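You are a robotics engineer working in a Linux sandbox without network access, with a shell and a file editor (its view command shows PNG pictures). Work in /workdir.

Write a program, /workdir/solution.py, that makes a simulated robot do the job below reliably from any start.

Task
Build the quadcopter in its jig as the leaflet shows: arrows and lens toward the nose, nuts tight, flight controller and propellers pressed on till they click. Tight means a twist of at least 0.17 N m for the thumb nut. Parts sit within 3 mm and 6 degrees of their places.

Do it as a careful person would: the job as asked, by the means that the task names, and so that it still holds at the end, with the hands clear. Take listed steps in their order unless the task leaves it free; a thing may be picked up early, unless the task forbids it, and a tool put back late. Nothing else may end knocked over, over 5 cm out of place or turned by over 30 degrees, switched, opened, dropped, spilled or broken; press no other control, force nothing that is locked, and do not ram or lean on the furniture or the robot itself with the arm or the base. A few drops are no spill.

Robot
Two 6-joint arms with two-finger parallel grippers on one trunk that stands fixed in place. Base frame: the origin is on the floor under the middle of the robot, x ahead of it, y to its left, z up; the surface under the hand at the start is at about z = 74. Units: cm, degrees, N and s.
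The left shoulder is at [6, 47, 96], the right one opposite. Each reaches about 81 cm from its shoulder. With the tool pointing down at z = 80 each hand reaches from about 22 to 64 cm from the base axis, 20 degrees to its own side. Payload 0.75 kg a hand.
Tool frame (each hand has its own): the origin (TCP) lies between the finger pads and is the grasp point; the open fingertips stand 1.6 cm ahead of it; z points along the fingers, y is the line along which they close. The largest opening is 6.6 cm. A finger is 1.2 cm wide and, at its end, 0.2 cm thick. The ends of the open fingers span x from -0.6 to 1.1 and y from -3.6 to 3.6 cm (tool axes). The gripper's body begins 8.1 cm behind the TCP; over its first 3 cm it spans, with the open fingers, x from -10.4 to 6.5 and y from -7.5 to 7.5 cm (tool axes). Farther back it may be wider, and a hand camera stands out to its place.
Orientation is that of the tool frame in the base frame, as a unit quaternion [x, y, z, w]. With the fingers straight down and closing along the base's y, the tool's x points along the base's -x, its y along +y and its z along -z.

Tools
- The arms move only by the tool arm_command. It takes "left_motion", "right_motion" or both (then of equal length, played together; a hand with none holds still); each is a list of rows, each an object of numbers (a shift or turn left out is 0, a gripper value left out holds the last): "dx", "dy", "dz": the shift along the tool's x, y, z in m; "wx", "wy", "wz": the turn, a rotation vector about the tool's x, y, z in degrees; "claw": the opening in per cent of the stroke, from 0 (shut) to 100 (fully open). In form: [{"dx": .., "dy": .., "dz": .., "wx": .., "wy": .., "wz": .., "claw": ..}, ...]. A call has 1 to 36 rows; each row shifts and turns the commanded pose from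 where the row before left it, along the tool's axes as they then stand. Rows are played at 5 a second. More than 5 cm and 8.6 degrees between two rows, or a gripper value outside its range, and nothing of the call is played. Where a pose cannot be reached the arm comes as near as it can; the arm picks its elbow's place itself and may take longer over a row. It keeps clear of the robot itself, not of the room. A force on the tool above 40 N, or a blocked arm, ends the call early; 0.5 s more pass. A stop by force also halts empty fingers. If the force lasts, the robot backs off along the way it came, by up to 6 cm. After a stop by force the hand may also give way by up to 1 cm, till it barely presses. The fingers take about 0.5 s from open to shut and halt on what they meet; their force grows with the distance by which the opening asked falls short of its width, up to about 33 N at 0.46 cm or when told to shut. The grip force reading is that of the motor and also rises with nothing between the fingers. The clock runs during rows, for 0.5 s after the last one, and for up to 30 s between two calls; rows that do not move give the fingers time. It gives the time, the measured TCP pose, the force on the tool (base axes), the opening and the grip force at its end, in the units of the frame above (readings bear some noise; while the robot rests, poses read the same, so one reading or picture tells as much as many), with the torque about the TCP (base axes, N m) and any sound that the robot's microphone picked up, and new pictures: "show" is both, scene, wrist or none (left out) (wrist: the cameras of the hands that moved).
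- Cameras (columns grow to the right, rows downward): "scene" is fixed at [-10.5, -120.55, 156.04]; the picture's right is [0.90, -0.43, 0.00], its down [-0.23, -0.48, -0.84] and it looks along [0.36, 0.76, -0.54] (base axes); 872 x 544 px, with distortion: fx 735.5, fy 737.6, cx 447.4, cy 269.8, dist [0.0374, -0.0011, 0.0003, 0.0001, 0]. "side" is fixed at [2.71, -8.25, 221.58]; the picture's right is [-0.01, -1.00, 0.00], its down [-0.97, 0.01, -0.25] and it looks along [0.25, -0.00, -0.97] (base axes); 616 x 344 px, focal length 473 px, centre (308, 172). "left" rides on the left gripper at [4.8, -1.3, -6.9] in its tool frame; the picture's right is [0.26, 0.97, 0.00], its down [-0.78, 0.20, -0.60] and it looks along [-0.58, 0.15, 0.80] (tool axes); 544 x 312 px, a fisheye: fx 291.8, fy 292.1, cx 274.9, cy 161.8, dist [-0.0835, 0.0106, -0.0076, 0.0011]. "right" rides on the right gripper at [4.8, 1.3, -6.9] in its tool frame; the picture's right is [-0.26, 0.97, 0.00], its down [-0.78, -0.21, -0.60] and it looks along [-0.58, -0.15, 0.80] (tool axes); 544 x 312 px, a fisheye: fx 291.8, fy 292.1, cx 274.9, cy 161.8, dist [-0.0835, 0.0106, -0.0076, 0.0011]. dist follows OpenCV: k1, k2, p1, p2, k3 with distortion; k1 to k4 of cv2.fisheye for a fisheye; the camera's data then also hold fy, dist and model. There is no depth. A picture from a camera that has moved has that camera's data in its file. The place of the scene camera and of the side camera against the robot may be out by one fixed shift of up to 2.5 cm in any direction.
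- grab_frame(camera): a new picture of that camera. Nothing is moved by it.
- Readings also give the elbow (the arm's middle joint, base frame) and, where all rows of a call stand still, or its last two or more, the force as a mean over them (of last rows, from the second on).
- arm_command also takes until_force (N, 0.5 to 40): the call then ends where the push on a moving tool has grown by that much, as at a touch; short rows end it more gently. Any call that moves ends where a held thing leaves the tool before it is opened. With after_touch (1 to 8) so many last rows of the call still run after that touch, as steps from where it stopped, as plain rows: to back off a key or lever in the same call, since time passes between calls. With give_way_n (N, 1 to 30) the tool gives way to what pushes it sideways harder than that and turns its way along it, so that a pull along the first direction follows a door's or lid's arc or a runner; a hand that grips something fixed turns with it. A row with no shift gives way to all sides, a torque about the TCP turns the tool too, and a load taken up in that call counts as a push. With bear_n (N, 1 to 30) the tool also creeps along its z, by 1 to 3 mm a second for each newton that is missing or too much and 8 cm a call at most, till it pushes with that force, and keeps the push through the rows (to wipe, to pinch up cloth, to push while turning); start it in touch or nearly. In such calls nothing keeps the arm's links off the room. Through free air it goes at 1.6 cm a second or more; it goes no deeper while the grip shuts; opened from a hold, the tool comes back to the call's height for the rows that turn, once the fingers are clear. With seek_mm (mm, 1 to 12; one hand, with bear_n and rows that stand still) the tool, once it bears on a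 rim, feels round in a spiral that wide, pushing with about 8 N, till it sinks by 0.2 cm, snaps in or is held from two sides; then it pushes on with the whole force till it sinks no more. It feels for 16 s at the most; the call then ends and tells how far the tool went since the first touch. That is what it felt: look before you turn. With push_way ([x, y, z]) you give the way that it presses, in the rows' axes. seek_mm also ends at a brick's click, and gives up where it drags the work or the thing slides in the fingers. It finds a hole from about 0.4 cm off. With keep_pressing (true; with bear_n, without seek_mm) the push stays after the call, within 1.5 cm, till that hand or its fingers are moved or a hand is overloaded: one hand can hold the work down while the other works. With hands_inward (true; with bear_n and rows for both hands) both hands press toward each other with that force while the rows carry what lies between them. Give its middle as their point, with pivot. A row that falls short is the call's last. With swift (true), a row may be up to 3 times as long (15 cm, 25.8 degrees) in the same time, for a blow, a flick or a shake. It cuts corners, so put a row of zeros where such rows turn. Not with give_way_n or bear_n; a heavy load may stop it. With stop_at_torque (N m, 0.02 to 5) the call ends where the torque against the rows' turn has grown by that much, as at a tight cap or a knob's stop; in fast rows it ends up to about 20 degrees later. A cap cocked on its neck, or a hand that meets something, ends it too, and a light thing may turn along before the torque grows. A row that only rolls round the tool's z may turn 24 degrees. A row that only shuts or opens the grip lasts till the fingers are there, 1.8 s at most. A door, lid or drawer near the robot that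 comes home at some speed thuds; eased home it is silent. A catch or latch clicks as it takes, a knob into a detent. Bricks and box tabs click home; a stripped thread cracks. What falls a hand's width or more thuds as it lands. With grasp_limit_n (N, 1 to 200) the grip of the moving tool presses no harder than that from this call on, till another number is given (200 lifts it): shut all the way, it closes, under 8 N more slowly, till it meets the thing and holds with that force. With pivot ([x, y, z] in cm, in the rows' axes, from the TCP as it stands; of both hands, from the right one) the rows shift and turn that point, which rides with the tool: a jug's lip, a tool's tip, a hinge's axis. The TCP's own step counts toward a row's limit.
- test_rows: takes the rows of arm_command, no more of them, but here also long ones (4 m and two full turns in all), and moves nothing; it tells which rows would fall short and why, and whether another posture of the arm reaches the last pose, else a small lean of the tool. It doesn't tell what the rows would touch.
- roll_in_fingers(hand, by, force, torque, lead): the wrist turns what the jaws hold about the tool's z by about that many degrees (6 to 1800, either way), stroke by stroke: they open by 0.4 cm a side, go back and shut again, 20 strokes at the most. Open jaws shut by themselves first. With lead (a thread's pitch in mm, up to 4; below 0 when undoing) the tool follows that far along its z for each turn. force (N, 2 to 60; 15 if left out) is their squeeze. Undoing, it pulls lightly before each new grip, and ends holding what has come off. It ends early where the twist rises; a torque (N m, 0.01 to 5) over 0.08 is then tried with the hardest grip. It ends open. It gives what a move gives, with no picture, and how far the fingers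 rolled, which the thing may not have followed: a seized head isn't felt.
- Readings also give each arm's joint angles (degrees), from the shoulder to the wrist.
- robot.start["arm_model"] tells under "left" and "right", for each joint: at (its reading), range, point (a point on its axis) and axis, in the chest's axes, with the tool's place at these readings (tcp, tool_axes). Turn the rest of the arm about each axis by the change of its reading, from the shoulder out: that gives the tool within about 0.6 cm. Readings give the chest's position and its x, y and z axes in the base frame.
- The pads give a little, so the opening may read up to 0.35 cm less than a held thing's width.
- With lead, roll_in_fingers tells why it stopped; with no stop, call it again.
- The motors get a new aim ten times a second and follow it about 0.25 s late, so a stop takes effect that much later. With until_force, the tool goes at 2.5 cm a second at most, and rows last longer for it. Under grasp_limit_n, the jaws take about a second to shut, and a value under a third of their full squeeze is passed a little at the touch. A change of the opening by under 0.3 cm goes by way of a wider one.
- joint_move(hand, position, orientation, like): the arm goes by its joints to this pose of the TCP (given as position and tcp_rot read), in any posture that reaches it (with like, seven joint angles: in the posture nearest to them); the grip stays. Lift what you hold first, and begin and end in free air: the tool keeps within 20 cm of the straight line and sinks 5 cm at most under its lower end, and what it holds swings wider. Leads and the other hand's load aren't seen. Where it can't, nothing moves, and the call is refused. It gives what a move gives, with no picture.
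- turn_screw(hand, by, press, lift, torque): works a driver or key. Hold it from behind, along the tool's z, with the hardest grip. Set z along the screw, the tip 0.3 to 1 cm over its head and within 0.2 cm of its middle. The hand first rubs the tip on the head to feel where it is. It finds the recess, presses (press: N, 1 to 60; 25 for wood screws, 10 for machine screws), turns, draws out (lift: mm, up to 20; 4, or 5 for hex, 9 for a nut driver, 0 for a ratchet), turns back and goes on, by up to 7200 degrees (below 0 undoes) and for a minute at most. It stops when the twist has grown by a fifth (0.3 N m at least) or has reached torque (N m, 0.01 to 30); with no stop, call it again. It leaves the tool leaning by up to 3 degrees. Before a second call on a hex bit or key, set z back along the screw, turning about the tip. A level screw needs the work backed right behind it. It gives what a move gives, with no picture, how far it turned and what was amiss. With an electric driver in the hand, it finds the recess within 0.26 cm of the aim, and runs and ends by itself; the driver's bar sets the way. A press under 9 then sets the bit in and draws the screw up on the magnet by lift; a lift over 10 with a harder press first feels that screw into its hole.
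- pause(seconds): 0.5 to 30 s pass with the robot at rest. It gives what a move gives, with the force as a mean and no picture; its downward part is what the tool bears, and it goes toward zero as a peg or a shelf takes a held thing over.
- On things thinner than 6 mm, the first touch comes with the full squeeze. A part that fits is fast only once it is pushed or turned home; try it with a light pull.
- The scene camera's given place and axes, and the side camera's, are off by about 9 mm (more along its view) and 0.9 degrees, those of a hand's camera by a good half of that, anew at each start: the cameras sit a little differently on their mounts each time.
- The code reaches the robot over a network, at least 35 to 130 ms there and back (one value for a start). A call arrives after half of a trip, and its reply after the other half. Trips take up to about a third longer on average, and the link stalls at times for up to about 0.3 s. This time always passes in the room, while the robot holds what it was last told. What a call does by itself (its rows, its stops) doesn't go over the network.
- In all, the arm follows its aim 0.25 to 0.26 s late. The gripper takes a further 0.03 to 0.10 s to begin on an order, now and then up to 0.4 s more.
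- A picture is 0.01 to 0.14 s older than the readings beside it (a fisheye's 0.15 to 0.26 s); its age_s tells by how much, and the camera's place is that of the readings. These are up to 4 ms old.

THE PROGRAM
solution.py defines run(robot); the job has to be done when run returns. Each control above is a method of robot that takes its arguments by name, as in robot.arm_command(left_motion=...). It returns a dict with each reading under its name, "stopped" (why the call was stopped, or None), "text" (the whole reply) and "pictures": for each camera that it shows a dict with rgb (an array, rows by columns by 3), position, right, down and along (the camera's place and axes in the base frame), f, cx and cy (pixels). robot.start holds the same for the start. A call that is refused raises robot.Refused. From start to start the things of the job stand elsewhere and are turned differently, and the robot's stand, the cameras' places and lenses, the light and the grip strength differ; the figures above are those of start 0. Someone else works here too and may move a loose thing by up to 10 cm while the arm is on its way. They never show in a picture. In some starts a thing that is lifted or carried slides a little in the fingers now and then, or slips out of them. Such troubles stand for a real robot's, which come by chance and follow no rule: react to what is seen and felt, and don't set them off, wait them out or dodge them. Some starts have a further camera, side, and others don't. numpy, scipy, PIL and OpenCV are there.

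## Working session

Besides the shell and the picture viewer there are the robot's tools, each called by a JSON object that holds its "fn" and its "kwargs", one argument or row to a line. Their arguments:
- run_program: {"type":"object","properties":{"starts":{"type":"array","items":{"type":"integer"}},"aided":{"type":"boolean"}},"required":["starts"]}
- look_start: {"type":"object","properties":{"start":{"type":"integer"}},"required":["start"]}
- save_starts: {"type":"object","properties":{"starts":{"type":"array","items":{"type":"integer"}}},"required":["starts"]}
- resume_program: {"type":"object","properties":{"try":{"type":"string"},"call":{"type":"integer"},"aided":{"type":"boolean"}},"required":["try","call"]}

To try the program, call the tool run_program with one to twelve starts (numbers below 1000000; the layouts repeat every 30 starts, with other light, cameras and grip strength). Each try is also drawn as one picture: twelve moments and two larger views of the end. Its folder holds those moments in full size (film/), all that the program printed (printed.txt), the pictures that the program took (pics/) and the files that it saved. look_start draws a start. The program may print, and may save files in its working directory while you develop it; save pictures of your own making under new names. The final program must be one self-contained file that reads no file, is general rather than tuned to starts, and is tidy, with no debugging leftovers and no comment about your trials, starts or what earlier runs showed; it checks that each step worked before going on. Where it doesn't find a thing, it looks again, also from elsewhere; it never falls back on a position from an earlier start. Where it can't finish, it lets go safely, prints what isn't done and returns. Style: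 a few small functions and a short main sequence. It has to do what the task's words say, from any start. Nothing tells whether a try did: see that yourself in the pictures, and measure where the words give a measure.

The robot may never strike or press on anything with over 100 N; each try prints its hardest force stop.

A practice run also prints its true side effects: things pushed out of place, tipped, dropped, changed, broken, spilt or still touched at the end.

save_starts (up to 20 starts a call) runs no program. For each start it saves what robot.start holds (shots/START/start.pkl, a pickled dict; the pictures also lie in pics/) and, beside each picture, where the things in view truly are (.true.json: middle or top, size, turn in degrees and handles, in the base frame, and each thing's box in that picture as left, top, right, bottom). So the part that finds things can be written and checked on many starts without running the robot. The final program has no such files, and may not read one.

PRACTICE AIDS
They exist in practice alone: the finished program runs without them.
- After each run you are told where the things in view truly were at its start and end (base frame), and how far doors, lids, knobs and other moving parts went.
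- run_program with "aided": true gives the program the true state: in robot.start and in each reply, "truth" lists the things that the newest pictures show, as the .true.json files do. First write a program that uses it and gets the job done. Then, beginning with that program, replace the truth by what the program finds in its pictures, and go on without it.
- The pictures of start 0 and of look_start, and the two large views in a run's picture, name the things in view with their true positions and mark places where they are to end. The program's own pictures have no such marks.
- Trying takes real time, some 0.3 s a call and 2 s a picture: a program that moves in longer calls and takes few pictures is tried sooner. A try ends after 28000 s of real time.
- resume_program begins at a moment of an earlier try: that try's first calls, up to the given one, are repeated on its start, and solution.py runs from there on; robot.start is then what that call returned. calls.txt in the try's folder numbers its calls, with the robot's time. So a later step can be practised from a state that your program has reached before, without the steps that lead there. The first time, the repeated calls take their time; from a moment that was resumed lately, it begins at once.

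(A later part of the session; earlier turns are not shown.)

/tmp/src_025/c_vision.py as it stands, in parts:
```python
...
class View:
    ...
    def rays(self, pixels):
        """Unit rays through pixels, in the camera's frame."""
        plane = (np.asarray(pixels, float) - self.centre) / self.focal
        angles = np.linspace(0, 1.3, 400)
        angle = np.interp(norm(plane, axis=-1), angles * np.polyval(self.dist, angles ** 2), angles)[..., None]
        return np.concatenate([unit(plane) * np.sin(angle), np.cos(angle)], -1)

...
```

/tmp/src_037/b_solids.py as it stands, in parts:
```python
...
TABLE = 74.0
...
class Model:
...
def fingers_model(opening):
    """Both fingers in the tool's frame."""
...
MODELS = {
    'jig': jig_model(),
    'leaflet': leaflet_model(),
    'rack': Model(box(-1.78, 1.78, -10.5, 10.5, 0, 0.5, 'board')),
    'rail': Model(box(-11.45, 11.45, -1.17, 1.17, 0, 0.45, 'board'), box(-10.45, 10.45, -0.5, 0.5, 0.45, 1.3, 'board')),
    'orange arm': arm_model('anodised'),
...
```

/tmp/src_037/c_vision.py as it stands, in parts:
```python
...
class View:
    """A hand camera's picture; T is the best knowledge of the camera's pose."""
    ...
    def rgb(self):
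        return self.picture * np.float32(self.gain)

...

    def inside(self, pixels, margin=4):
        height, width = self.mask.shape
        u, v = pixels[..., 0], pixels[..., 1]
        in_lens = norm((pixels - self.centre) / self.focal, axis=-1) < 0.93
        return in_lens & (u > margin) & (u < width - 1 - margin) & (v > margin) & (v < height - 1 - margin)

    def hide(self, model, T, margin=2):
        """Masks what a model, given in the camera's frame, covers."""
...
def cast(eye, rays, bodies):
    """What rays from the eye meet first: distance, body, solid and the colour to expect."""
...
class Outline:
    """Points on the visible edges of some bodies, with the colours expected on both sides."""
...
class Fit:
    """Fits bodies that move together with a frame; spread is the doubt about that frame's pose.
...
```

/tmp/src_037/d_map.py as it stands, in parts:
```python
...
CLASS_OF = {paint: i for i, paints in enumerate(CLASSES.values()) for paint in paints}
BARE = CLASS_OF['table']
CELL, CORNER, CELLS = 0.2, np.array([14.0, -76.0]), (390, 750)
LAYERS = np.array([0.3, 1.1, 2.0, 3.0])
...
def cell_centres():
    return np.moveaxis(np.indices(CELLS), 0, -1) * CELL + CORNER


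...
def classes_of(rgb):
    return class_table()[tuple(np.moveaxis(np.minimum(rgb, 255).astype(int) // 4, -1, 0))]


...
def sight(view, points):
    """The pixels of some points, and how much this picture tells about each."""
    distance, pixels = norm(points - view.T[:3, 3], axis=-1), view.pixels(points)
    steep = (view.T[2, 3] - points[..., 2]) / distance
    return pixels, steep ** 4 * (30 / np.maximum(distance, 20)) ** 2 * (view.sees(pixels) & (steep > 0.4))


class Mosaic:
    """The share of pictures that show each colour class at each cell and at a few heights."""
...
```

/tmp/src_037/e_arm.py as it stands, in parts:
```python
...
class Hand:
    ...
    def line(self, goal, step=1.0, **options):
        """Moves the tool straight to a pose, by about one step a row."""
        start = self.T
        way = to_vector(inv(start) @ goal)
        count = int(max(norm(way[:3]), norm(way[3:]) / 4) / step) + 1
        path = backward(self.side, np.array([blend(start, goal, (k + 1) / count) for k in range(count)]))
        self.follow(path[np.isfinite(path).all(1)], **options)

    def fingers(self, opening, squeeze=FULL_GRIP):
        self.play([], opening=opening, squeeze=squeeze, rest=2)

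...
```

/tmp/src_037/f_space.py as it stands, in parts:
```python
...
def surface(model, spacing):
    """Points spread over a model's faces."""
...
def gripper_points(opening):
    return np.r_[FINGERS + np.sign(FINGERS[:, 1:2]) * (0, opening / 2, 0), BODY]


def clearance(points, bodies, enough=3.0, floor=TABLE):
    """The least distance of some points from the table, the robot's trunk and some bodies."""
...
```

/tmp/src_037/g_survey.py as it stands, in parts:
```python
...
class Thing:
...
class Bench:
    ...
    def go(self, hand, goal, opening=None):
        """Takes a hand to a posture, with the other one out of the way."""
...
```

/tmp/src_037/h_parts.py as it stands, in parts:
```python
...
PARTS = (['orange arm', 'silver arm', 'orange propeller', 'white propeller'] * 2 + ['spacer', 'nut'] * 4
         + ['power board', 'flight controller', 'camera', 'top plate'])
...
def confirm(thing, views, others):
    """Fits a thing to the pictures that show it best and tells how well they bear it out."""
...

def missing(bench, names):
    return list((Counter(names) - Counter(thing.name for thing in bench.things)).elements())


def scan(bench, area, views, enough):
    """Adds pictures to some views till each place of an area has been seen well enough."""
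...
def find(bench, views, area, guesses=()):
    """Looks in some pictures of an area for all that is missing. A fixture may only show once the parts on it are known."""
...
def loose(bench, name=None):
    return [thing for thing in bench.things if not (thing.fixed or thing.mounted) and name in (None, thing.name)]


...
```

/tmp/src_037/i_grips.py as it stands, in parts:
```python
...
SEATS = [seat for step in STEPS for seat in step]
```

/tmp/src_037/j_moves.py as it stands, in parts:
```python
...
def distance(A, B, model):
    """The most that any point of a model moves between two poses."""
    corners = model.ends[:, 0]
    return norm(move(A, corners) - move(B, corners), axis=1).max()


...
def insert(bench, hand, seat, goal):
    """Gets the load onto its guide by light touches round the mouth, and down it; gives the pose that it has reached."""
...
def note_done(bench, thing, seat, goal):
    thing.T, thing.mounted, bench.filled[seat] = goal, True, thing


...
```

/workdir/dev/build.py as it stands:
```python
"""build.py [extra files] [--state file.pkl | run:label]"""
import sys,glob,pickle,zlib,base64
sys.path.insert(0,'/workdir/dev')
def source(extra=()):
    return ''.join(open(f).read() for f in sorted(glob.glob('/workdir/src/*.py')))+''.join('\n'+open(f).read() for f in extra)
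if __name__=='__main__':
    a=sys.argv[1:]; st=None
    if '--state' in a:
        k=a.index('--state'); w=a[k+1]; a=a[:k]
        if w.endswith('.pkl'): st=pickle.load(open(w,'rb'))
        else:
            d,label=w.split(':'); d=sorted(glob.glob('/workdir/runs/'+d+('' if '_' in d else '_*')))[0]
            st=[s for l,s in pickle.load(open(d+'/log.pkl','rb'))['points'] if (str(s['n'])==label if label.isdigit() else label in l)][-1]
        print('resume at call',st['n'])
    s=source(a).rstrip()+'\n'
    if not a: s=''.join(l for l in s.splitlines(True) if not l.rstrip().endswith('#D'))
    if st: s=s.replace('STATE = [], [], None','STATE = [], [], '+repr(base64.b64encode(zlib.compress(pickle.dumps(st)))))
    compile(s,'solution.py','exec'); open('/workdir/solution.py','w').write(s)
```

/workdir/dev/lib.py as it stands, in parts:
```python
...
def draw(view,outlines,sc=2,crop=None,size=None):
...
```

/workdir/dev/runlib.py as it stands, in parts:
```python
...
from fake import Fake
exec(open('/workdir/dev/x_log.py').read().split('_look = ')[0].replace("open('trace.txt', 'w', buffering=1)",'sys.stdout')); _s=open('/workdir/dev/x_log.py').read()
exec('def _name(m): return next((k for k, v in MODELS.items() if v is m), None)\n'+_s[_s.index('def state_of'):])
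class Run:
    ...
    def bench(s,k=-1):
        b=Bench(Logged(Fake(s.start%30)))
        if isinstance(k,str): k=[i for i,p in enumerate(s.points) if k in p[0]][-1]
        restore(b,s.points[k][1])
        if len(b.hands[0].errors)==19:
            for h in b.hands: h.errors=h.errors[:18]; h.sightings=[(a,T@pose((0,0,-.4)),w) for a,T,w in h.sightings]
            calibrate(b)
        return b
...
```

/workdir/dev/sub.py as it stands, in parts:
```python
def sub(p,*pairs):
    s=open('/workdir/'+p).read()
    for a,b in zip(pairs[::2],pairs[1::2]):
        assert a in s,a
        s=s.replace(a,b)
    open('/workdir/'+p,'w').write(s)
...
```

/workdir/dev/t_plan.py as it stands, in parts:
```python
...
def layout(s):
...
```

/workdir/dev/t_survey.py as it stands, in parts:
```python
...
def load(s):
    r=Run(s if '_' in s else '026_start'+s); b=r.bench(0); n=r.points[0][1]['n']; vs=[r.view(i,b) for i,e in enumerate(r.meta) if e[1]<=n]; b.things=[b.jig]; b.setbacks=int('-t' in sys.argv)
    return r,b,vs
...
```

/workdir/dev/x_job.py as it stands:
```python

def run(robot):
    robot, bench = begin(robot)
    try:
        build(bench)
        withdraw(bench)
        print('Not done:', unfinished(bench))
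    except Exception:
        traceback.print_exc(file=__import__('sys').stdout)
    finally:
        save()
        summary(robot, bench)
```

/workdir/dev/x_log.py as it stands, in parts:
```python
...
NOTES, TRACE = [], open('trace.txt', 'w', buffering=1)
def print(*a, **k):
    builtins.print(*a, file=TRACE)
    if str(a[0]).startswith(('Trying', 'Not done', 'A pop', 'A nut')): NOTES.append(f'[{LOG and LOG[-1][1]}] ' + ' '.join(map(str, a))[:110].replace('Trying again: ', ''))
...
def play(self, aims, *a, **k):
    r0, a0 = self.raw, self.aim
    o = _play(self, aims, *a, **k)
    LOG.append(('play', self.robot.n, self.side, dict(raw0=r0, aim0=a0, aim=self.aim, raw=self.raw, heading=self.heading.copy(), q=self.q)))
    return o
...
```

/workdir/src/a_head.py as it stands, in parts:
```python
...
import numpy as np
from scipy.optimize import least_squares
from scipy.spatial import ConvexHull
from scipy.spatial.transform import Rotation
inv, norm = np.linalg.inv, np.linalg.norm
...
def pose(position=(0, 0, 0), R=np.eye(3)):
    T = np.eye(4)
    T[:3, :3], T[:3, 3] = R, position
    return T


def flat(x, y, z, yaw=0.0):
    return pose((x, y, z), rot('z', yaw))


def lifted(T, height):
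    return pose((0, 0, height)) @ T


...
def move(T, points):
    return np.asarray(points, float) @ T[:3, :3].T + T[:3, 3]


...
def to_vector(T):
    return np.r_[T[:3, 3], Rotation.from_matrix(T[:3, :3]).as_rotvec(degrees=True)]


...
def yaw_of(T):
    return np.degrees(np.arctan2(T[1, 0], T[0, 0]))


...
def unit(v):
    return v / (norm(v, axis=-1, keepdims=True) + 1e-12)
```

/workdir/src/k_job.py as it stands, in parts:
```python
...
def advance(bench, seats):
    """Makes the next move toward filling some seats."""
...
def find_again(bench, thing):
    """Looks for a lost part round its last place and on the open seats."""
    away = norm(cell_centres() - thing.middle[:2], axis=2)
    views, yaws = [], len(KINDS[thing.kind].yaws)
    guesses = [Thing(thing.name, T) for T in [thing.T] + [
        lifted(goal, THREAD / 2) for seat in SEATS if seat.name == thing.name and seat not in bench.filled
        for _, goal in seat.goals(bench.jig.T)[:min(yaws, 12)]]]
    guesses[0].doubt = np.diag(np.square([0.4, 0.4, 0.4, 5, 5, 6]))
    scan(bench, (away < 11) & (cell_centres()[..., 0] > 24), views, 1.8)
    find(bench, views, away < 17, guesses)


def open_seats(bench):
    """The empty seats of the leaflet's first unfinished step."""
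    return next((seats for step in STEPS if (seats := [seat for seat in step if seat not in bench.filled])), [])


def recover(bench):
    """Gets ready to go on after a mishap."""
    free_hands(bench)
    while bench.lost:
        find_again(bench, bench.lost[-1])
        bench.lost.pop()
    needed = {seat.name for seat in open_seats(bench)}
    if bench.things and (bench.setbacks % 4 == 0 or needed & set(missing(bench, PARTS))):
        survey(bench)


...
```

View /tmp/a.png

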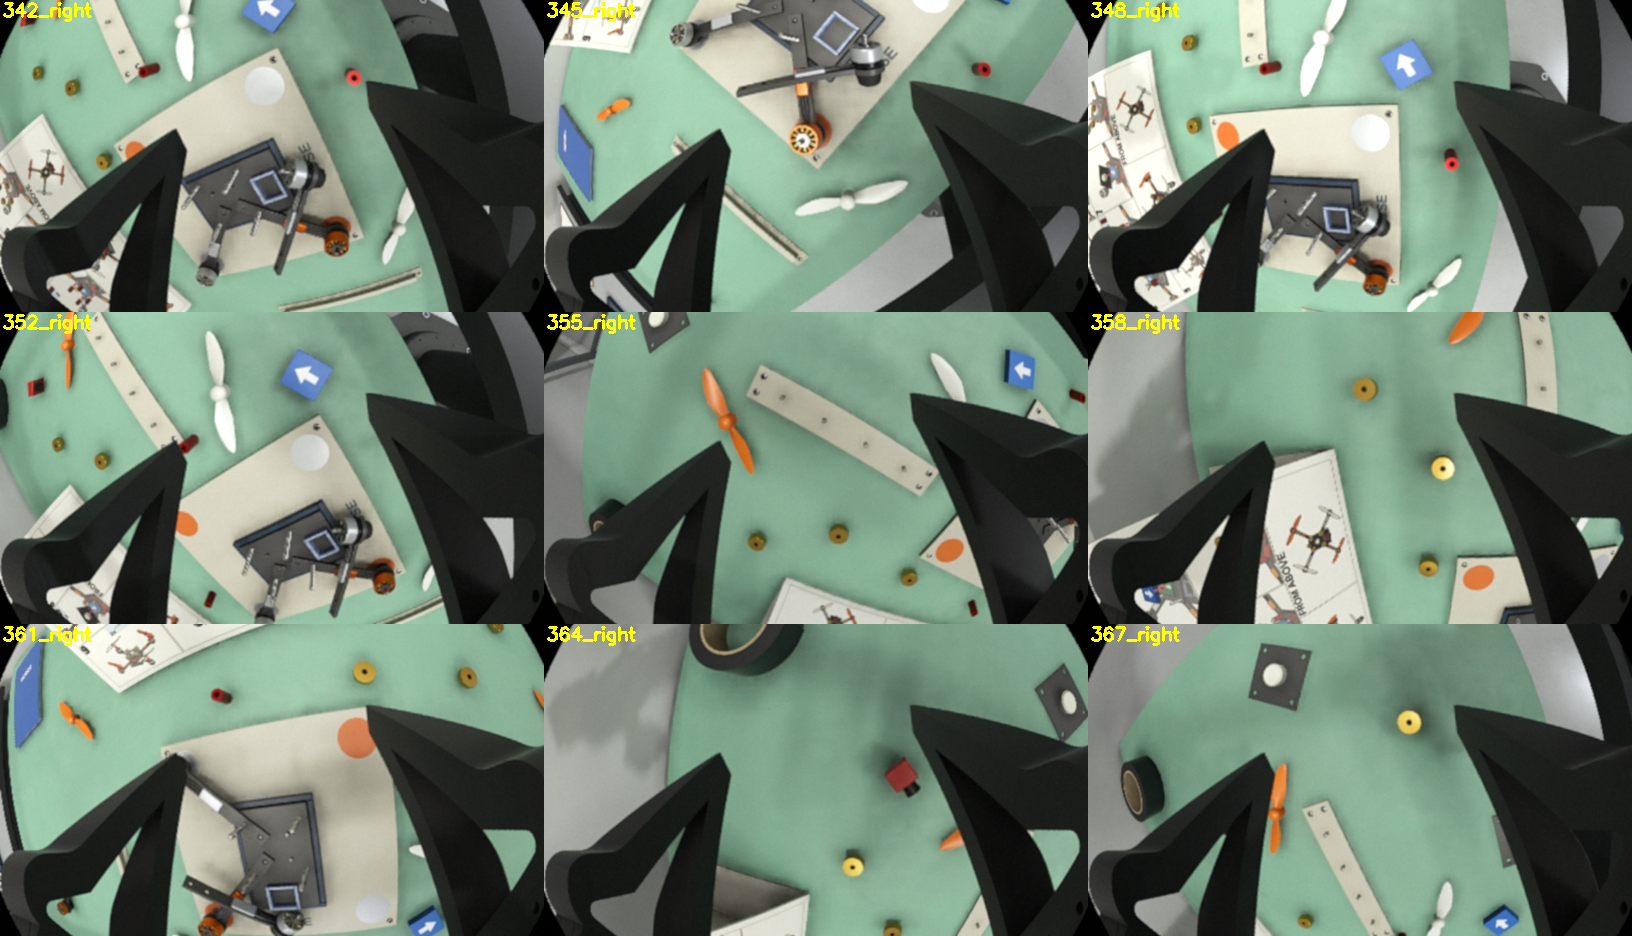

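```bash
cd /workdir; python3 - <<'E'
import sys; sys.path.insert(0,'/workdir/dev')
from sub import sub
sub('src/c_vision.py', """    def inside(self, pixels, margin=4):""", """    def rays(self, pixels):
        offsets, angles = (pixels - self.centre) / self.focal, np.linspace(0, 1.35, 100)
        angle = np.interp(norm(offsets, axis=1), angles * np.polyval(self.dist, angles ** 2), angles)
        return np.c_[unit(offsets) * np.sin(angle)[:, None], np.cos(angle)] @ self.T[:3, :3].T

    def inside(self, pixels, margin=4):""")
open('src/d_map.py','a').write('''

class Hull:
    """How much each point above a place looks like a part of each of a model's solids, and like nothing known."""

    STEP, SHAPE = 0.3, (115, 115, 30)

    def __init__(self, views, bodies, model, place):
        self.corner = np.r_[place - self.STEP * self.SHAPE[0] / 2, TABLE]
        self.points = np.indices(self.SHAPE).reshape(3, -1).T * self.STEP + self.corner
        self.model, self.classes = model, sorted({CLASS_OF[solid.paint] for solid in model.solids})
        sums, total = np.zeros((len(self.points), len(self.classes))), np.zeros((len(self.points), 1))
        for view in sorted(views, key=lambda view: sight(view, self.points[::601])[1].sum())[-12:]:
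            depth, worth = self.news(view, bodies)
            pixels, weight = sight(view, self.points)
            ids = np.flatnonzero(weight)
            u, v = np.rint(pixels[ids] / 2).astype(int).T
            weight = np.sqrt(weight[ids, None]) * (norm(self.points[ids] - view.T[:3, 3], axis=1) < depth[v, u])[:, None]
            sums[ids] += worth[v, u] * weight
            total[ids] += weight
        self.worth = np.pad(((sums - 0.1) / (total + 0.3)).reshape(*self.SHAPE, -1), [(1, 1)] * 3 + [(0, 0)], constant_values=-1)

    def news(self, view, bodies):
        """At every other pixel: how far off the known things are, and how much it speaks for each class of the model."""
        seen = classes_of(view.rgb[::2, ::2])
        pixels = 2 * np.indices(seen.shape[:2])[::-1].reshape(2, -1).T
        depth, _, colour = cast(view.T[:3, 3], view.rays(pixels), bodies)
        known = cv2.dilate(classes_of(colour[:, :3]).reshape(seen.shape), np.ones((3, 3)))
        new, own = 1 - (seen * known).max(2, keepdims=True), seen[..., self.classes]
        fitting = own.max(2, keepdims=True)
        return depth.reshape(seen.shape[:2]), new * (fitting + own) / 2 + 0.2 * own - 0.8 * (1 - fitting)

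    def search(self, count):
        """The poses in which the model takes up the most telling points, as (score, pose)."""
        def rate(places, turns):
            index = np.rint((points @ turns.as_matrix().swapaxes(1, 2) + places[:, None] - self.corner) / self.STEP)
            return self.worth[(*np.moveaxis(np.clip(index + 1, 0, np.add(self.SHAPE, 1)).astype(int), -1, 0), classes)].mean(1)

        random, middle = np.random.default_rng(0), (self.model.low + self.model.high) / 2
        skins = [surface(Model(solid), 0.4) for solid in self.model.solids]
        classes = np.repeat([self.classes.index(CLASS_OF[solid.paint]) for solid in self.model.solids], list(map(len, skins)))
        chosen = random.permutation(len(classes))[:150]
        points, classes = np.concatenate(skins)[chosen] - middle, classes[chosen]
        places = self.points[random.choice(np.argsort(-self.worth[1:-1, 1:-1, 1:-1].max(3).ravel())[:6000], 20000)]
        turns = Rotation.from_quat(random.normal(size=(len(places), 4)))
        scores = rate(places, turns)
        for size, keep in zip(np.geomspace(1, 0.1, 90), np.geomspace(4000, 300, 90).astype(int)):
            best = np.argsort(-scores)[:keep]
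            places, turns, scores = places[best], turns[best], scores[best]
            near = places + random.normal(0, 0.5 * size, places.shape)
            turned = turns * Rotation.from_rotvec(random.normal(0, size, places.shape) / np.maximum(points.std(0)[::-1], 1.5))
            tried = rate(near, turned)
            better = tried > scores
            places[better], turns[better], scores[better] = near[better], turned[better], tried[better]
        found = []
        for k in np.argsort(-scores):
            T = pose(places[k], turns[k].as_matrix()) @ pose(-middle)
            if len(found) < count and all(distance(T, other, self.model) > 1.2 for _, other in found):
                found.append((scores[k], T))
        return found
''')
E
cat > dev/t_hull.py <<'E'
import sys; sys.path.insert(0,'/workdir/dev')
from runlib import *
import lib
J=flat(46,-8,TABLE,0)
def data():
    views=[]
    bodies=[(MODELS['jig'],J)]+[(MODELS[s.name],J@s.T) for s in (SEATS[0],SEATS[2])]
    for n in (333,336,339,342,345,348,352):
        f=f'/workdir/runs/037_start1020/pics/{n}_right'; p=json.load(open(f+'.json')); p['rgb']=cv2.imread(f+'.png')[...,::-1].copy()
        v=View(p); cam=pose((4.8,1.3,-6.9),Rotation.from_matrix(np.array([[-0.26,0.97,0],[-0.78,-0.21,-0.6],[-0.58,-0.15,0.8]]).T).as_matrix())
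        v.hide(fingers_model(6.6),inv(cam),6)
        best=max(((fit:=Fit(v,[(MODELS['jig'],T)],T,np.array([1,1,1,2,2,2])*2.5,reach=40)).score,k,fit.T) for k,T in enumerate([J]+[T for _,T in Mosaic([v]).search(MODELS['jig'],np.eye(4),range(-12,13,4),np.ones(CELLS),2,step=3)]))
        T=best[2]
        for reach,s in ((14,1),(6,.5)): fit=Fit(v,[(MODELS['jig'],T)],T,np.array([1,1,1,2,2,2])*s,reach=reach); T=fit.T
        v.T=J@inv(T)@v.T; print(n,round(fit.score,2)); views.append(v)
    return views,bodies
if __name__=='__main__':
    if not os.path.exists('/tmp/hull.pkl'):
        views,bodies=data(); pickle.dump([vars(v) for v in views],open('/tmp/hull.pkl','wb'))
    views=[]
    for d in pickle.load(open('/tmp/hull.pkl','rb')): v=View.__new__(View); v.__dict__=d; views.append(v)
    bodies=[(MODELS['jig'],J)]+[(MODELS[s.name],J@s.T) for s in (SEATS[0],SEATS[2])]
    t0=time.time(); h=Hull(views,bodies,MODELS['silver arm'],np.array([42,-10.])); t1=time.time(); found=h.search(8); print(t1-t0,time.time()-t1)
    ims=[]; res=[]
    for s,T in found:
        t=Thing('silver arm',T); t.doubt=np.diag(np.square([.4,.4,.4,10,10,10])); m0=t.middle; a=confirm(t,views,bodies); b=confirm(t,views,bodies)
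        print(round(s,3),m0,T[2,:3],'->',round(a,2),round(b,2),t.middle,t.T[2,:3],round(yaw_of(t.T))); res.append((b,t))
    t=max(res,key=lambda r:r[0])[1]; pickle.dump(t.T,open('/tmp/T.pkl','wb'))
    ims=[draw(v,[Outline(v,[t.body],bodies,2)],3,(*v.pixels(t.middle),80)) for v in views[1:]]
    ims=[cv2.resize(i,(480,480)) for i in ims]
    w=cv2.resize(np.clip(h.worth.max((2,3))*255,0,255).astype(np.uint8),(480,480)); n=cv2.resize(np.clip(h.news(views[3],bodies)[1].max(2)*128+100,0,255).astype(np.uint8),(480,480))
    ims+=[cv2.cvtColor(w,8),cv2.cvtColor(n,8)]
    cv2.imwrite('/tmp/a.png',np.vstack([np.hstack(ims[:4]),np.hstack(ims[4:])]))
E
python3 dev/t_hull.py
```

```text
333 0.77
336 0.69
339 0.76
342 0.66
345 0.66
348 0.68
352 0.67
0.8299558162689209 1.7105810642242432
0.631 [40.307 -4.419 77.775] [-0.256 -0.95   0.178] -> 0.69 0.69 [40.545 -4.045 77.702] [-0.26  -0.873  0.413] -131
0.612 [40.502 -4.305 78.24 ] [-0.062 -0.998 -0.01 ] -> 0.51 0.69 [40.558 -4.009 77.662] [-0.261 -0.88   0.397] -131
0.605 [40.244 -4.714 78.466] [-0.149 -0.925  0.35 ] -> 0.69 0.7 [40.543 -4.045 77.697] [-0.261 -0.873  0.413] -131
0.59 [40.52  -3.666 76.859] [-0.116 -0.897 -0.426] -> 0.39 0.39 [40.244 -4.346 78.18 ] [-0.235 -0.933 -0.273] -130
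0.586 [40.407 -4.242 77.176] [-0.085 -0.979  0.187] -> 0.68 0.7 [40.542 -4.048 77.702] [-0.261 -0.873  0.413] -131
0.572 [39.434 -3.313 78.148] [-0.289  0.867  0.406] -> 0.29 0.29 [39.434 -3.313 78.148] [-0.289  0.867  0.406] -132
0.572 [40.399 -3.935 76.774] [ 0.05  -0.99  -0.134] -> 0.49 0.69 [40.547 -4.028 77.676] [-0.261 -0.88   0.397] -131
0.567 [39.167 -3.372 77.629] [-0.129  0.992 -0.001] -> 0.33 0.32 [39.558 -3.41  77.477] [-0.198  0.978  0.07 ] -129
```

View /tmp/a.png

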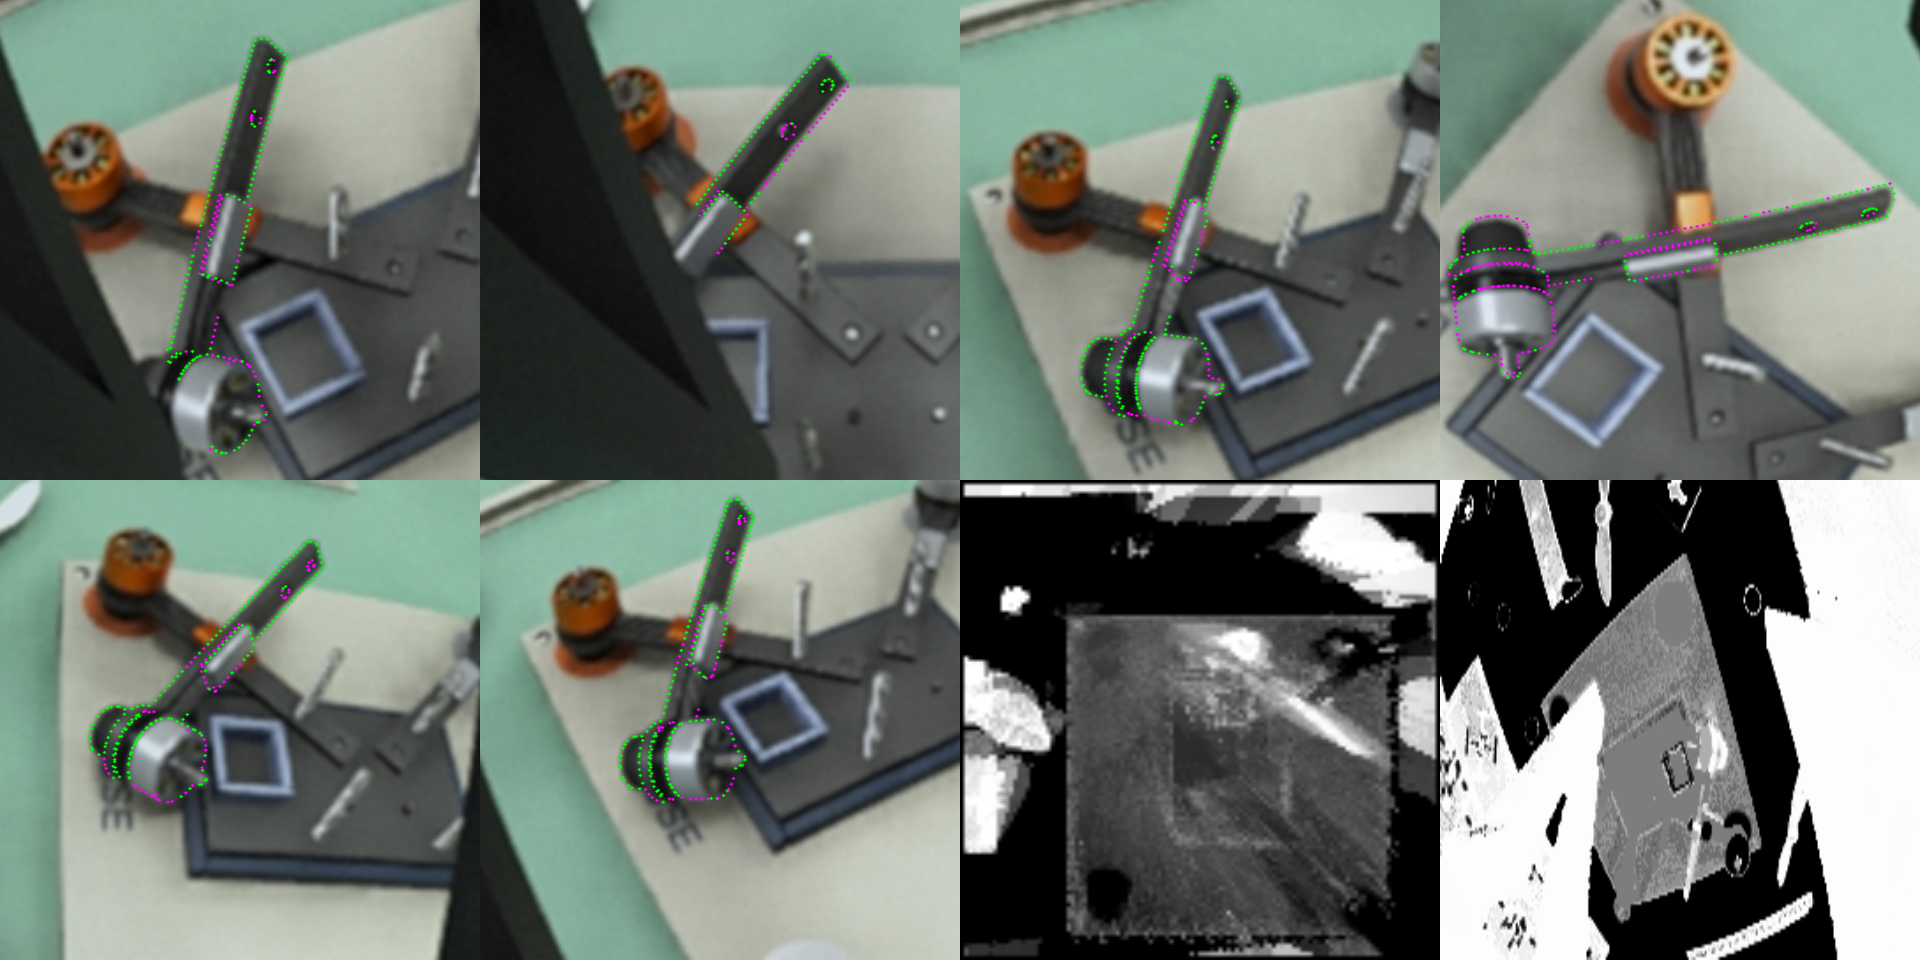

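```bash
cd /workdir; python3 - <<'E'
import sys; sys.path.insert(0,'/workdir/dev')
from sub import sub
sub('src/a_head.py', "from scipy.optimize import least_squares\n", "from scipy.ndimage import uniform_filter\nfrom scipy.optimize import least_squares\n")
sub('src/d_map.py', """        self.worth = np.pad(((sums - 0.1) / (total + 0.3)).reshape(*self.SHAPE, -1), [(1, 1)] * 3 + [(0, 0)], constant_values=-1)
""", """        worth = ((sums - 0.1) / (total + 0.3)).reshape(*self.SHAPE, -1)
        worth -= 0.7 * uniform_filter(np.maximum(worth, 0), (35, 35, 1, 1))
        self.worth = np.pad(worth, [(1, 1)] * 3 + [(0, 0)], constant_values=-1)
""", """            ids = np.flatnonzero(weight)
""", """            ids = np.flatnonzero(weight * (self.points[:, 0] > TABLE_EDGE))
""", "CELL, CORNER, CELLS = 0.2,", "TABLE_EDGE = 24\nCELL, CORNER, CELLS = 0.2,")
sub('src/h_parts.py', """def missing(bench, names):""", '''def propped(bench, views, name, place):
    """Guesses for a part that lies in any way near a place, such as leaning on others."""
    things, bodies = [], bench.bodies()
    for score, T in Hull(views, bodies, MODELS[name], place).search(12):
        thing = Thing(name, T)
        thing.doubt = np.diag(np.square([0.4, 0.4, 0.4, 10, 10, 10]))
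        agreement = confirm(thing, views, bodies)
        print('   propped', name, round(score, 2), round(agreement, 2), thing.middle.round(1), thing.T[2, :3].round(2))  #D
        if score > 0.2 and agreement > 0.42:
            things.append(thing)
    return things


def missing(bench, names):''')
sub('src/k_job.py', """    scan(bench, (away < 11) & (cell_centres()[..., 0] > 24), views, 1.8)
    find(bench, views, away < 17, guesses)
""", """    scan(bench, (away < 11) & (cell_centres()[..., 0] > TABLE_EDGE), views, 1.8)
    if bench.setbacks < 3:
        find(bench, views, away < 17, guesses)
    if thing.name in missing(bench, PARTS):
        find(bench, views, away < 17, guesses + propped(bench, views, thing.name, thing.middle[:2]))
""", """    while bench.lost:
        find_again(bench, bench.lost[-1])
        bench.lost.pop()
""", """    for thing in bench.lost[::-1]:
        if thing.name in missing(bench, PARTS):
            find_again(bench, thing)
    bench.lost = [thing for thing in bench.lost if thing.name in missing(bench, PARTS)]
""")
E
python3 dev/t_hull.py; cat dev/t_plan.py
```

```text
2.485978841781616 1.8299973011016846
0.523 [39.287 -3.163 77.761] [-0.152  0.948  0.281] -> 0.28 0.28 [39.287 -3.163 77.761] [-0.152  0.948  0.281] -133
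0.512 [40.447 -4.204 77.761] [-0.289 -0.952  0.101] -> 0.48 0.69 [40.548 -4.024 77.673] [-0.261 -0.879  0.398] -131
0.504 [40.535 -3.945 77.489] [-0.158 -0.88  -0.447] -> 0.37 0.38 [40.488 -4.082 78.416] [-0.249 -0.934 -0.254] -130
0.501 [40.517 -3.989 77.542] [-0.313 -0.801 -0.511] -> 0.38 0.36 [40.6   -4.074 78.482] [-0.236 -0.935 -0.264] -130
0.471 [40.009 -4.784 78.02 ] [-0.278 -0.888  0.367] -> 0.69 0.69 [40.541 -4.052 77.707] [-0.26  -0.872  0.414] -131
0.467 [39.18  -2.985 77.558] [-0.036  0.924  0.38 ] -> 0.29 0.29 [39.18  -2.985 77.558] [-0.036  0.924  0.38 ] -130
0.467 [40.527 -4.334 78.638] [-0.009 -1.    -0.021] -> 0.44 0.43 [40.646 -3.774 77.453] [-0.214 -0.977  0.01 ] -129
0.459 [40.629 -3.687 76.612] [-0.14  -0.983 -0.114] -> 0.46 0.45 [40.648 -3.781 77.454] [-0.215 -0.976  0.021] -129
import sys; sys.path.insert(0,'/workdir/dev')
from runlib import *
import lib
log=[]
def pick(bench,thing,grip): grip.hand.load=thing
def set_down(bench,hand,spot): hand.load.T=spot; hand.load=None
def mount(bench,hand,seat,goal):
    note_done(bench,hand.load,seat,goal); hand.load=None
def screw_down(bench,nut,seat,turns):
    goal=bench.jig.T@seat.T
    ways=[(h,t,longest_arc(bench,h,nut,goal,t)) for h in bench.hands for t in (HOLDS['nut'][0].tool(0,tilt,0,0) for tilt in TILTS if abs(tilt)<40)]
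    h,t,y=max(ways,key=lambda way:np.log(len(way[2]))-tilt_of(way[1])/35); log.append(f'N{h.side[0]}{tilt_of(t):.0f}/{y[0]-y[-1]:.0f}'); nut.tight=True
def pr(*a):
    if a[0]=='  centre': log.append(f'c{a[2][0]}{a[3]}/{a[4]}'); return
    if a[0]=='  relay' or a[3]>9: log.append(f'{a[0][2].upper()}:{a[1][:3]}{a[1].split()[-1][:3]}({a[3]:.0f},{a[5]})')
vars(lib).update(screw_down=screw_down,pick=pick,set_down=set_down,mount=mount,print=pr,checkpoint=lambda *a:0,centre_arm=lambda *a:0)
J=pickle.load(open('/workdir/dev/jigs.pkl','rb')); base=pickle.load(open('/tmp/found0.pkl','rb'))
def layout(s):
    b=Bench(Logged(Fake(s))); restore(b,base); j=np.array([46.1 if J[s][0]<48.3 else 50.5,J[s][1]]); b.jig.T=flat(*j,TABLE); b.filled={}
    b.things=[b.jig,Thing('rail',flat(*j+(-6.5,22.8),TABLE)),Thing('rack',flat(*j+(3.5,-27.5),TABLE))]; rng=np.random.default_rng(s)
    for h in b.hands: h.errors=h.errors.copy(); h.errors[:6]=rng.normal(0,1,6)*(1.2,.7,.7,3,1.2,3)
    for n,p,y in true_things(s):
        if n not in MODELS: continue
        t=Thing(n,np.eye(4)); R=rot('z',y+(0 if 'arm' in n else 90))@(rot('y',-6.75) if 'arm' in n and p[2]<76 else np.eye(3)); t.T=pose(p-R@t.middle,R); b.things.append(t)
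    b.bare=(abs(cell_centres()-(47,0))<(22,64)).all(-1)
    for T in [T for c,T in free_spots(b,Thing('nut',np.eye(4)),b.bodies())[::7] if c<1.5 and T[2,3]<74.1][::-1]:
        if len(loose(b,'nut'))<4 and rng.random()<.08 and min(norm(T[:2,3]-x[:2]) for x in SHOULDERS.values())<62 and all(norm(T[:2,3]-o.T[:2,3])>5 for o in loose(b)): b.things.append(Thing('nut',T))
    return b
def shuffled(s):
    b=layout(s%30); rng=np.random.default_rng(s); pool={}
    for k in range(30):
        for n,p,y in true_things(k): pool.setdefault(n.split()[-1],[]).append(p[:2]-(0,J[k][1]))
    pool['nut']=pool['spacer']; todo=[t.name for t in loose(b) if t.kind not in('arm','nut')]+['nut']*4
    b.things=[t for t in b.things if t.fixed or t.kind=='arm']
    for n in sorted(todo,key=lambda n:'prop' not in n):
        while 1:
            P=pool[n.split()[-1]]; p=P[rng.integers(len(P))]+(0,b.jig.T[1,3])+rng.uniform(-2,2,2); t=Thing(n,flat(*p,TABLE,rng.uniform(0,360)))
            pts=move(t.T,surface(t.model,.5)); pts[:,2]=np.clip(pts[:,2],74.3,74.45)
            if min(norm(p-x[:2]) for x in SHOULDERS.values())<(71 if t.kind!='board' else 60) and pts[:,0].min()>24.5 and abs(p[1])<61 and not covered(t.model,t.T,b.bodies()) and clearance(pts,b.bodies(),3,0)>1.2 and all(norm(o.middle-t.middle)>4.5 for o in loose(b)): break
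        b.things.append(t)
    return b
if __name__=='__main__':
  for s in map(int,sys.argv[1:]):
    b=layout(s) if s<30 else shuffled(s); t0=time.time(); log.clear()
    try:
        if 1:
            while seats := open_seats(b):
                advance(b, seats)
                if len(log)>60: raise Mishap('loop')
    except Mishap as e: log.append(f'FAIL {e}')
    print(s,b.jig.T[:2,3].round(1),*[l for l in log if l[0] not in 'nc'],round(time.time()-t0)); sys.stdout.flush()
```

```bash
cd /workdir; cat > dev/t_lean.py <<'E'
import sys; sys.path.insert(0,'/workdir/dev')
import t_plan; from t_plan import *
lib.print=print
b=layout(0); print(b.jig.T[:3,3])
arms=loose(b,'silver arm'); o=loose(b,'orange arm')
note_done(b,arms[0],SEATS[0],b.jig.T@SEATS[0].T); note_done(b,o[0],SEATS[2],b.jig.T@SEATS[2].T)
for t in loose(b,'white propeller'):
    if t.T[1,3]>0: t.T=flat(29.8,4.1,74,60)
arms[1].T=b.jig.T@inv(flat(46,-8,TABLE))@pickle.load(open('/tmp/T.pkl','rb'))
b.setbacks=1
while len(b.filled)<4:
    t0=time.time(); advance(b,open_seats(b)); print(time.time()-t0)
E
python3 dev/t_lean.py
```

```text
[46.1 -7.8 74. ]
  relay orange arm [37.1 14.7] 3.8 left 0 [32.  -8.  74.3  5.3 -5.3 89.9]
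2.456149101257324
  mount orange arm [32. -8.] 0.4 right 0 [  2.6  -2.6   2.1   0.    0.  -45. ]
0.18161416053771973
  relay silver arm [42.5 -0.2] 10.7 right 47 [ 56.  -26.   74.3  -3.5  -6.1 -59.9]
2.061310291290283
  mount silver arm [ 56. -26.] 2.0 right 0 [  -2.6   -2.6    2.1   -0.    -0.  -135. ]
0.17511725425720215
```

```bash
cd /workdir; cat > dev/x_drop.py <<'E'

# experiment: drop parts over the jig
_mount, DROPPED, RNG = mount, set(), []
def mount(bench, hand, seat, goal):
    if not RNG: RNG.append(np.random.default_rng(int(abs(hand.errors).sum() * 1e4)))
    if len(bench.filled) not in DROPPED:
        DROPPED.add(len(bench.filled))
        points = np.r_[gripper_points(3), move(hand.held, surface(hand.load.model, 0.7))]
        for _ in range(300):
            T = pose((*RNG[0].uniform(-5, 5, 2), seat.entry + RNG[0].uniform(1.5, 4))) @ goal @ flat(0, 0, 0, RNG[0].uniform(-60, 60))
            q = hand.reach(T @ inv(hand.held))
            if q is not None and clearance(move(hand.pose(q), points), bench.bodies(hand.load)) > 0.8: break
        bench.go(hand, q); print('  DROP', hand.load.name, to_vector(inv(bench.jig.T) @ T).round(1)); NOTES.append('DROP')
        hand.play([], opening=hand.opening + 1.5, rest=2); hand.line(lifted(hand.T, 5)); hand.fingers(0)
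    return _mount(bench, hand, seat, goal)
_open = open_seats
def open_seats(bench):
    return _open(bench) if len(bench.filled) < 5 else []
MOST_SETBACKS = 7
E
python3 dev/build.py dev/x_log.py dev/x_job.py dev/x_drop.py
```

```text
(no output)
```

{"fn": "run_program", "kwargs": {
  "starts": [180,187,193,201]
}}

```text
start 180: the program ran to its end; ended at 2863 s after 1911 calls; force stops 0; side effects: none; picture: runs/038_start180/film.png
truly, at the start (base frame, cm): orange motor arm middle [38.1, 34.8, 75.8], turned 149.0 degrees; silver motor arm middle [30.1, 16.3, 76.3], turned 80.0 degrees; orange motor arm middle [36.8, 18.7, 76.3], turned 94.0 degrees; silver motor arm middle [48.6, 27.8, 75.8], turned -101.0 degrees; power board middle [28.4, -36.1, 74.8], turned 180.0 degrees; nose camera middle [64.3, -47.7, 75.4], turned -128.0 degrees; red spacer middle [29.1, -14.6, 75.3], turned 91.0 degrees; red spacer middle [46.9, -24.5, 75.3], turned 97.0 degrees; red spacer middle [61.3, -4.8, 75.3], turned -32.0 degrees; red spacer middle [31.6, -46.4, 75.3], turned 108.0 degrees; top plate middle [47.4, -60.9, 74.7], turned 50.0 degrees; orange propeller middle [65.9, 20.4, 74.9], turned 138.0 degrees; white propeller middle [41.0, -26.8, 74.9], turned -26.0 degrees; orange propeller middle [54.6, -46.6, 74.9], turned 142.0 degrees; white propeller middle [41.7, 4.8, 74.9], turned 90.0 degrees; flight controller middle [33.2, -23.6, 74.6], turned 28.0 degrees
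truly, at the end (base frame, cm): orange motor arm middle [40.6, -2.6, 77.1], turned 134.0 degrees; silver motor arm middle [40.5, -13.4, 77.1], turned -135.0 degrees; orange motor arm middle [51.4, -13.4, 77.1], turned -45.0 degrees; silver motor arm middle [51.4, -2.6, 77.1], turned 45.0 degrees; power board middle [46.9, -8.0, 77.4], turned -90.0 degrees; nose camera middle [64.3, -47.7, 75.4], turned -128.0 degrees; red spacer middle [29.1, -14.6, 75.3], turned 91.0 degrees; red spacer middle [46.9, -24.5, 75.3], turned 97.0 degrees; red spacer middle [61.3, -4.8, 75.3], turned -32.0 degrees; red spacer middle [31.6, -46.4, 75.3], turned 108.0 degrees; top plate middle [47.4, -60.9, 74.7], turned 50.0 degrees; orange propeller middle [65.9, 20.4, 74.9], turned 138.0 degrees; white propeller middle [41.0, -26.8, 74.9], turned -26.0 degrees; orange propeller middle [54.6, -46.6, 74.9], turned 142.0 degrees; white propeller middle [29.7, 4.0, 74.9], turned -30.0 degrees; flight controller middle [33.2, -23.6, 74.6], turned 28.0 degrees
DROP; [188] the silver arm slipped out; [242] the orange arm does not sit in its place; DROP; [331] the orange arm slipped out; DROP; [428] the silver arm slipped out; [451] the silver arm is not under the fingers; [635] the silver arm slipped out; [825] the silver arm needs another grip; [1021] the silver arm needs another grip; [1485] the silver arm does not go on; [1549] the silver arm is not where it was; DROP; [1643] the silver arm slipped out; DROP; [1738] the power board slipped out; [1911] Not done: ['flight controller', 'camera', 'spacer', 'spacer', 'spacer', 'spacer', 'top plate', 'nut', 'nut', ' | filled 5 cpu 932 rss 523

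start 187: the program ran to its end; ended at 1521 s after 923 calls; force stops 0; side effects: none; picture: runs/038_start187/film.png
truly, at the start (base frame, cm): orange motor arm middle [31.9, 42.0, 75.8], turned 29.0 degrees; silver motor arm middle [34.4, 21.1, 75.8], turned -10.0 degrees; orange motor arm middle [50.5, 28.3, 76.3], turned 87.0 degrees; silver motor arm middle [61.0, 37.3, 75.8], turned -35.0 degrees; power board middle [34.1, -15.7, 74.8], turned -134.0 degrees; nose camera middle [30.1, -24.5, 75.4], turned -117.0 degrees; red spacer middle [44.2, -8.3, 75.3], turned -77.0 degrees; red spacer middle [55.3, -27.5, 75.3], turned -80.0 degrees; red spacer middle [43.7, -24.5, 75.3], turned 30.0 degrees; red spacer middle [55.6, -15.6, 75.3], turned 11.0 degrees; top plate middle [28.4, -31.5, 74.7], turned -96.0 degrees; orange propeller middle [49.5, 48.2, 74.9], turned 113.0 degrees; white propeller middle [44.1, -33.9, 74.9], turned -74.0 degrees; orange propeller middle [61.7, -28.2, 74.9], turned 179.0 degrees; white propeller middle [59.9, 7.9, 74.9], turned -14.0 degrees; flight controller middle [36.3, -25.1, 74.6], turned -105.0 degrees
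truly, at the end (base frame, cm): orange motor arm middle [40.6, 12.4, 77.1], turned 135.0 degrees; silver motor arm middle [40.6, 1.6, 77.1], turned -134.0 degrees; orange motor arm middle [47.9, 3.2, 77.5], turned -50.0 degrees; silver motor arm middle [51.3, 12.5, 77.1], turned 45.0 degrees; power board middle [34.1, -15.7, 74.8], turned -134.0 degrees; nose camera middle [30.1, -24.5, 75.4], turned -117.0 degrees; red spacer middle [44.2, -8.3, 75.3], turned -77.0 degrees; red spacer middle [55.3, -27.5, 75.3], turned -80.0 degrees; red spacer middle [43.7, -24.5, 75.3], turned 30.0 degrees; red spacer middle [55.6, -15.6, 75.3], turned 11.0 degrees; top plate middle [28.4, -31.5, 74.7], turned -96.0 degrees; orange propeller middle [49.5, 48.2, 74.9], turned 113.0 degrees; white propeller middle [44.1, -33.9, 74.9], turned -74.0 degrees; orange propeller middle [61.7, -28.2, 74.9], turned 179.0 degrees; white propeller middle [60.2, 25.3, 74.9], turned 14.0 degrees; flight controller middle [36.3, -25.1, 74.6], turned -105.0 degrees
DROP; [180] the silver arm slipped out; [229] the orange arm is not where it was; DROP; [263] the silver arm slipped out; DROP; [389] the orange arm slipped out; [494] the orange arm is not where it was put; DROP; [556] the orange arm slipped out; [612] no orange arm is to be seen; [872] no orange arm is to be seen; [923] Not done: ['orange arm', 'power board', 'flight controller', 'camera', 'spacer', 'spacer', 'spacer', 'spacer', | filled 3 cpu 398 rss 464

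start 193: the program ran to its end; ended at 1272 s after 849 calls; force stops 0; side effects: none; picture: runs/038_start193/film.png
truly, at the start (base frame, cm): orange motor arm middle [35.5, 18.4, 76.3], turned 90.0 degrees; silver motor arm middle [45.8, 18.5, 75.8], turned 2.0 degrees; orange motor arm middle [43.4, 4.7, 76.2], turned 153.0 degrees; silver motor arm middle [58.2, 19.9, 75.8], turned -71.0 degrees; power board middle [42.4, -33.4, 74.8], turned 97.0 degrees; nose camera middle [35.5, -5.1, 75.4], turned -49.0 degrees; red spacer middle [60.7, -32.0, 75.3], turned -7.0 degrees; red spacer middle [40.4, -26.3, 75.3], turned -28.0 degrees; red spacer middle [62.2, -24.6, 75.3], turned 127.0 degrees; red spacer middle [47.4, -54.5, 75.3], turned 68.0 degrees; top plate middle [37.1, -60.8, 74.7], turned -61.0 degrees; orange propeller middle [60.7, 5.4, 74.9], turned 90.0 degrees; white propeller middle [59.9, -45.8, 74.9], turned 6.0 degrees; orange propeller middle [76.1, -32.2, 74.9], turned -2.0 degrees; white propeller middle [66.5, 29.2, 74.9], turned -169.0 degrees; flight controller middle [65.6, -12.4, 74.6], turned -144.0 degrees
truly, at the end (base frame, cm): orange motor arm middle [56.4, -13.4, 77.1], turned -45.0 degrees; silver motor arm middle [56.4, -2.6, 77.1], turned 45.0 degrees; orange motor arm middle [45.5, -2.6, 77.1], turned 136.0 degrees; silver motor arm middle [45.6, -13.3, 77.1], turned -135.0 degrees; power board middle [51.9, -7.9, 77.4], turned -90.0 degrees; nose camera middle [35.5, -5.1, 75.4], turned -49.0 degrees; red spacer middle [60.7, -32.0, 75.3], turned -7.0 degrees; red spacer middle [40.4, -26.3, 75.3], turned -28.0 degrees; red spacer middle [62.2, -24.6, 75.3], turned 127.0 degrees; red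 spacer middle [47.4, -54.5, 75.3], turned 68.0 degrees; top plate middle [37.1, -60.8, 74.7], turned -61.0 degrees; orange propeller middle [32.2, 2.0, 74.9], turned 0.0 degrees; white propeller middle [59.9, -45.8, 74.9], turned 6.0 degrees; orange propeller middle [76.1, -32.2, 74.9], turned -2.0 degrees; white propeller middle [66.5, 29.2, 74.9], turned -169.0 degrees; flight controller middle [34.2, -18.0, 74.6], turned -90.0 degrees
DROP; [222] the orange arm slipped out; DROP; [321] the orange arm slipped out; [449] the orange arm is not where it was put; DROP; [487] the silver arm slipped out; [632] the silver arm is not where it was; DROP; [666] the silver arm slipped out; DROP; [768] the power board slipped out; [849] Not done: ['flight controller', 'camera', 'spacer', 'spacer', 'spacer', 'spacer', 'top plate', 'nut', 'nut', ' | filled 5 cpu 213 rss 354

start 201: the program ran to its end; ended at 3557 s after 2477 calls; force stops 0; side effects: none; picture: runs/038_start201/film.png
truly, at the start (base frame, cm): orange motor arm middle [32.0, 23.8, 76.3], turned -90.0 degrees; silver motor arm middle [33.1, 41.6, 75.8], turned -60.0 degrees; orange motor arm middle [55.9, 25.4, 75.8], turned 78.0 degrees; silver motor arm middle [48.5, 33.4, 76.3], turned 90.0 degrees; power board middle [35.7, -9.0, 74.8], turned -84.0 degrees; nose camera middle [39.5, -26.4, 75.4], turned 48.0 degrees; red spacer middle [40.6, 21.9, 75.3], turned -42.0 degrees; red spacer middle [65.4, -30.6, 75.3], turned 112.0 degrees; red spacer middle [31.6, 0.1, 75.3], turned -13.0 degrees; red spacer middle [63.4, -20.9, 75.3], turned 113.0 degrees; top plate middle [41.6, -34.2, 74.7], turned 100.0 degrees; orange propeller middle [66.3, 41.2, 74.9], turned 113.0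 degrees; white propeller middle [72.8, -23.2, 74.9], turned -25.0 degrees; orange propeller middle [59.8, 8.8, 75.0], turned -23.0 degrees; white propeller middle [46.5, 46.3, 74.9], turned 83.0 degrees; flight controller middle [32.4, -32.3, 74.6], turned 67.0 degrees
truly, at the end (base frame, cm): orange motor arm middle [50.6, 24.2, 75.8], turned 0.0 degrees; silver motor arm middle [51.4, 12.4, 77.1], turned 44.0 degrees; orange motor arm middle [51.4, 1.7, 77.1], turned -44.0 degrees; silver motor arm middle [46.3, 11.9, 77.1], turned 67.0 degrees; power board middle [35.7, -9.0, 74.8], turned -84.0 degrees; nose camera middle [39.5, -26.4, 75.4], turned 48.0 degrees; red spacer middle [40.6, 21.9, 75.3], turned -42.0 degrees; red spacer middle [65.4, -30.6, 75.3], turned 112.0 degrees; red spacer middle [31.6, 0.1, 75.3], turned -13.0 degrees; red spacer middle [63.4, -20.9, 75.3], turned 113.0 degrees; top plate middle [41.6, -34.2, 74.7], turned 100.0 degrees; orange propeller middle [66.3, 41.2, 74.9], turned 113.0 degrees; white propeller middle [72.8, -23.2, 74.9], turned -25.0 degrees; orange propeller middle [26.1, 5.9, 74.9], turned -166.0 degrees; white propeller middle [46.5, 46.3, 74.9], turned 83.0 degrees; flight controller middle [32.4, -32.3, 74.6], turned 67.0 degrees
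DROP; [183] the silver arm slipped out; DROP; [443] the orange arm slipped out; [682] no orange arm is to be seen; DROP; [897] the orange arm slipped out; [1282] the orange arm does not go on; [1662] the orange arm does not go on; [2057] the orange arm does not go on; [2444] the orange arm does not go on; [2477] Not done: ['orange arm', 'silver arm', 'power board', 'flight controller', 'camera', 'spacer', 'spacer', 'spac | filled 2 cpu 1231 rss 526
```

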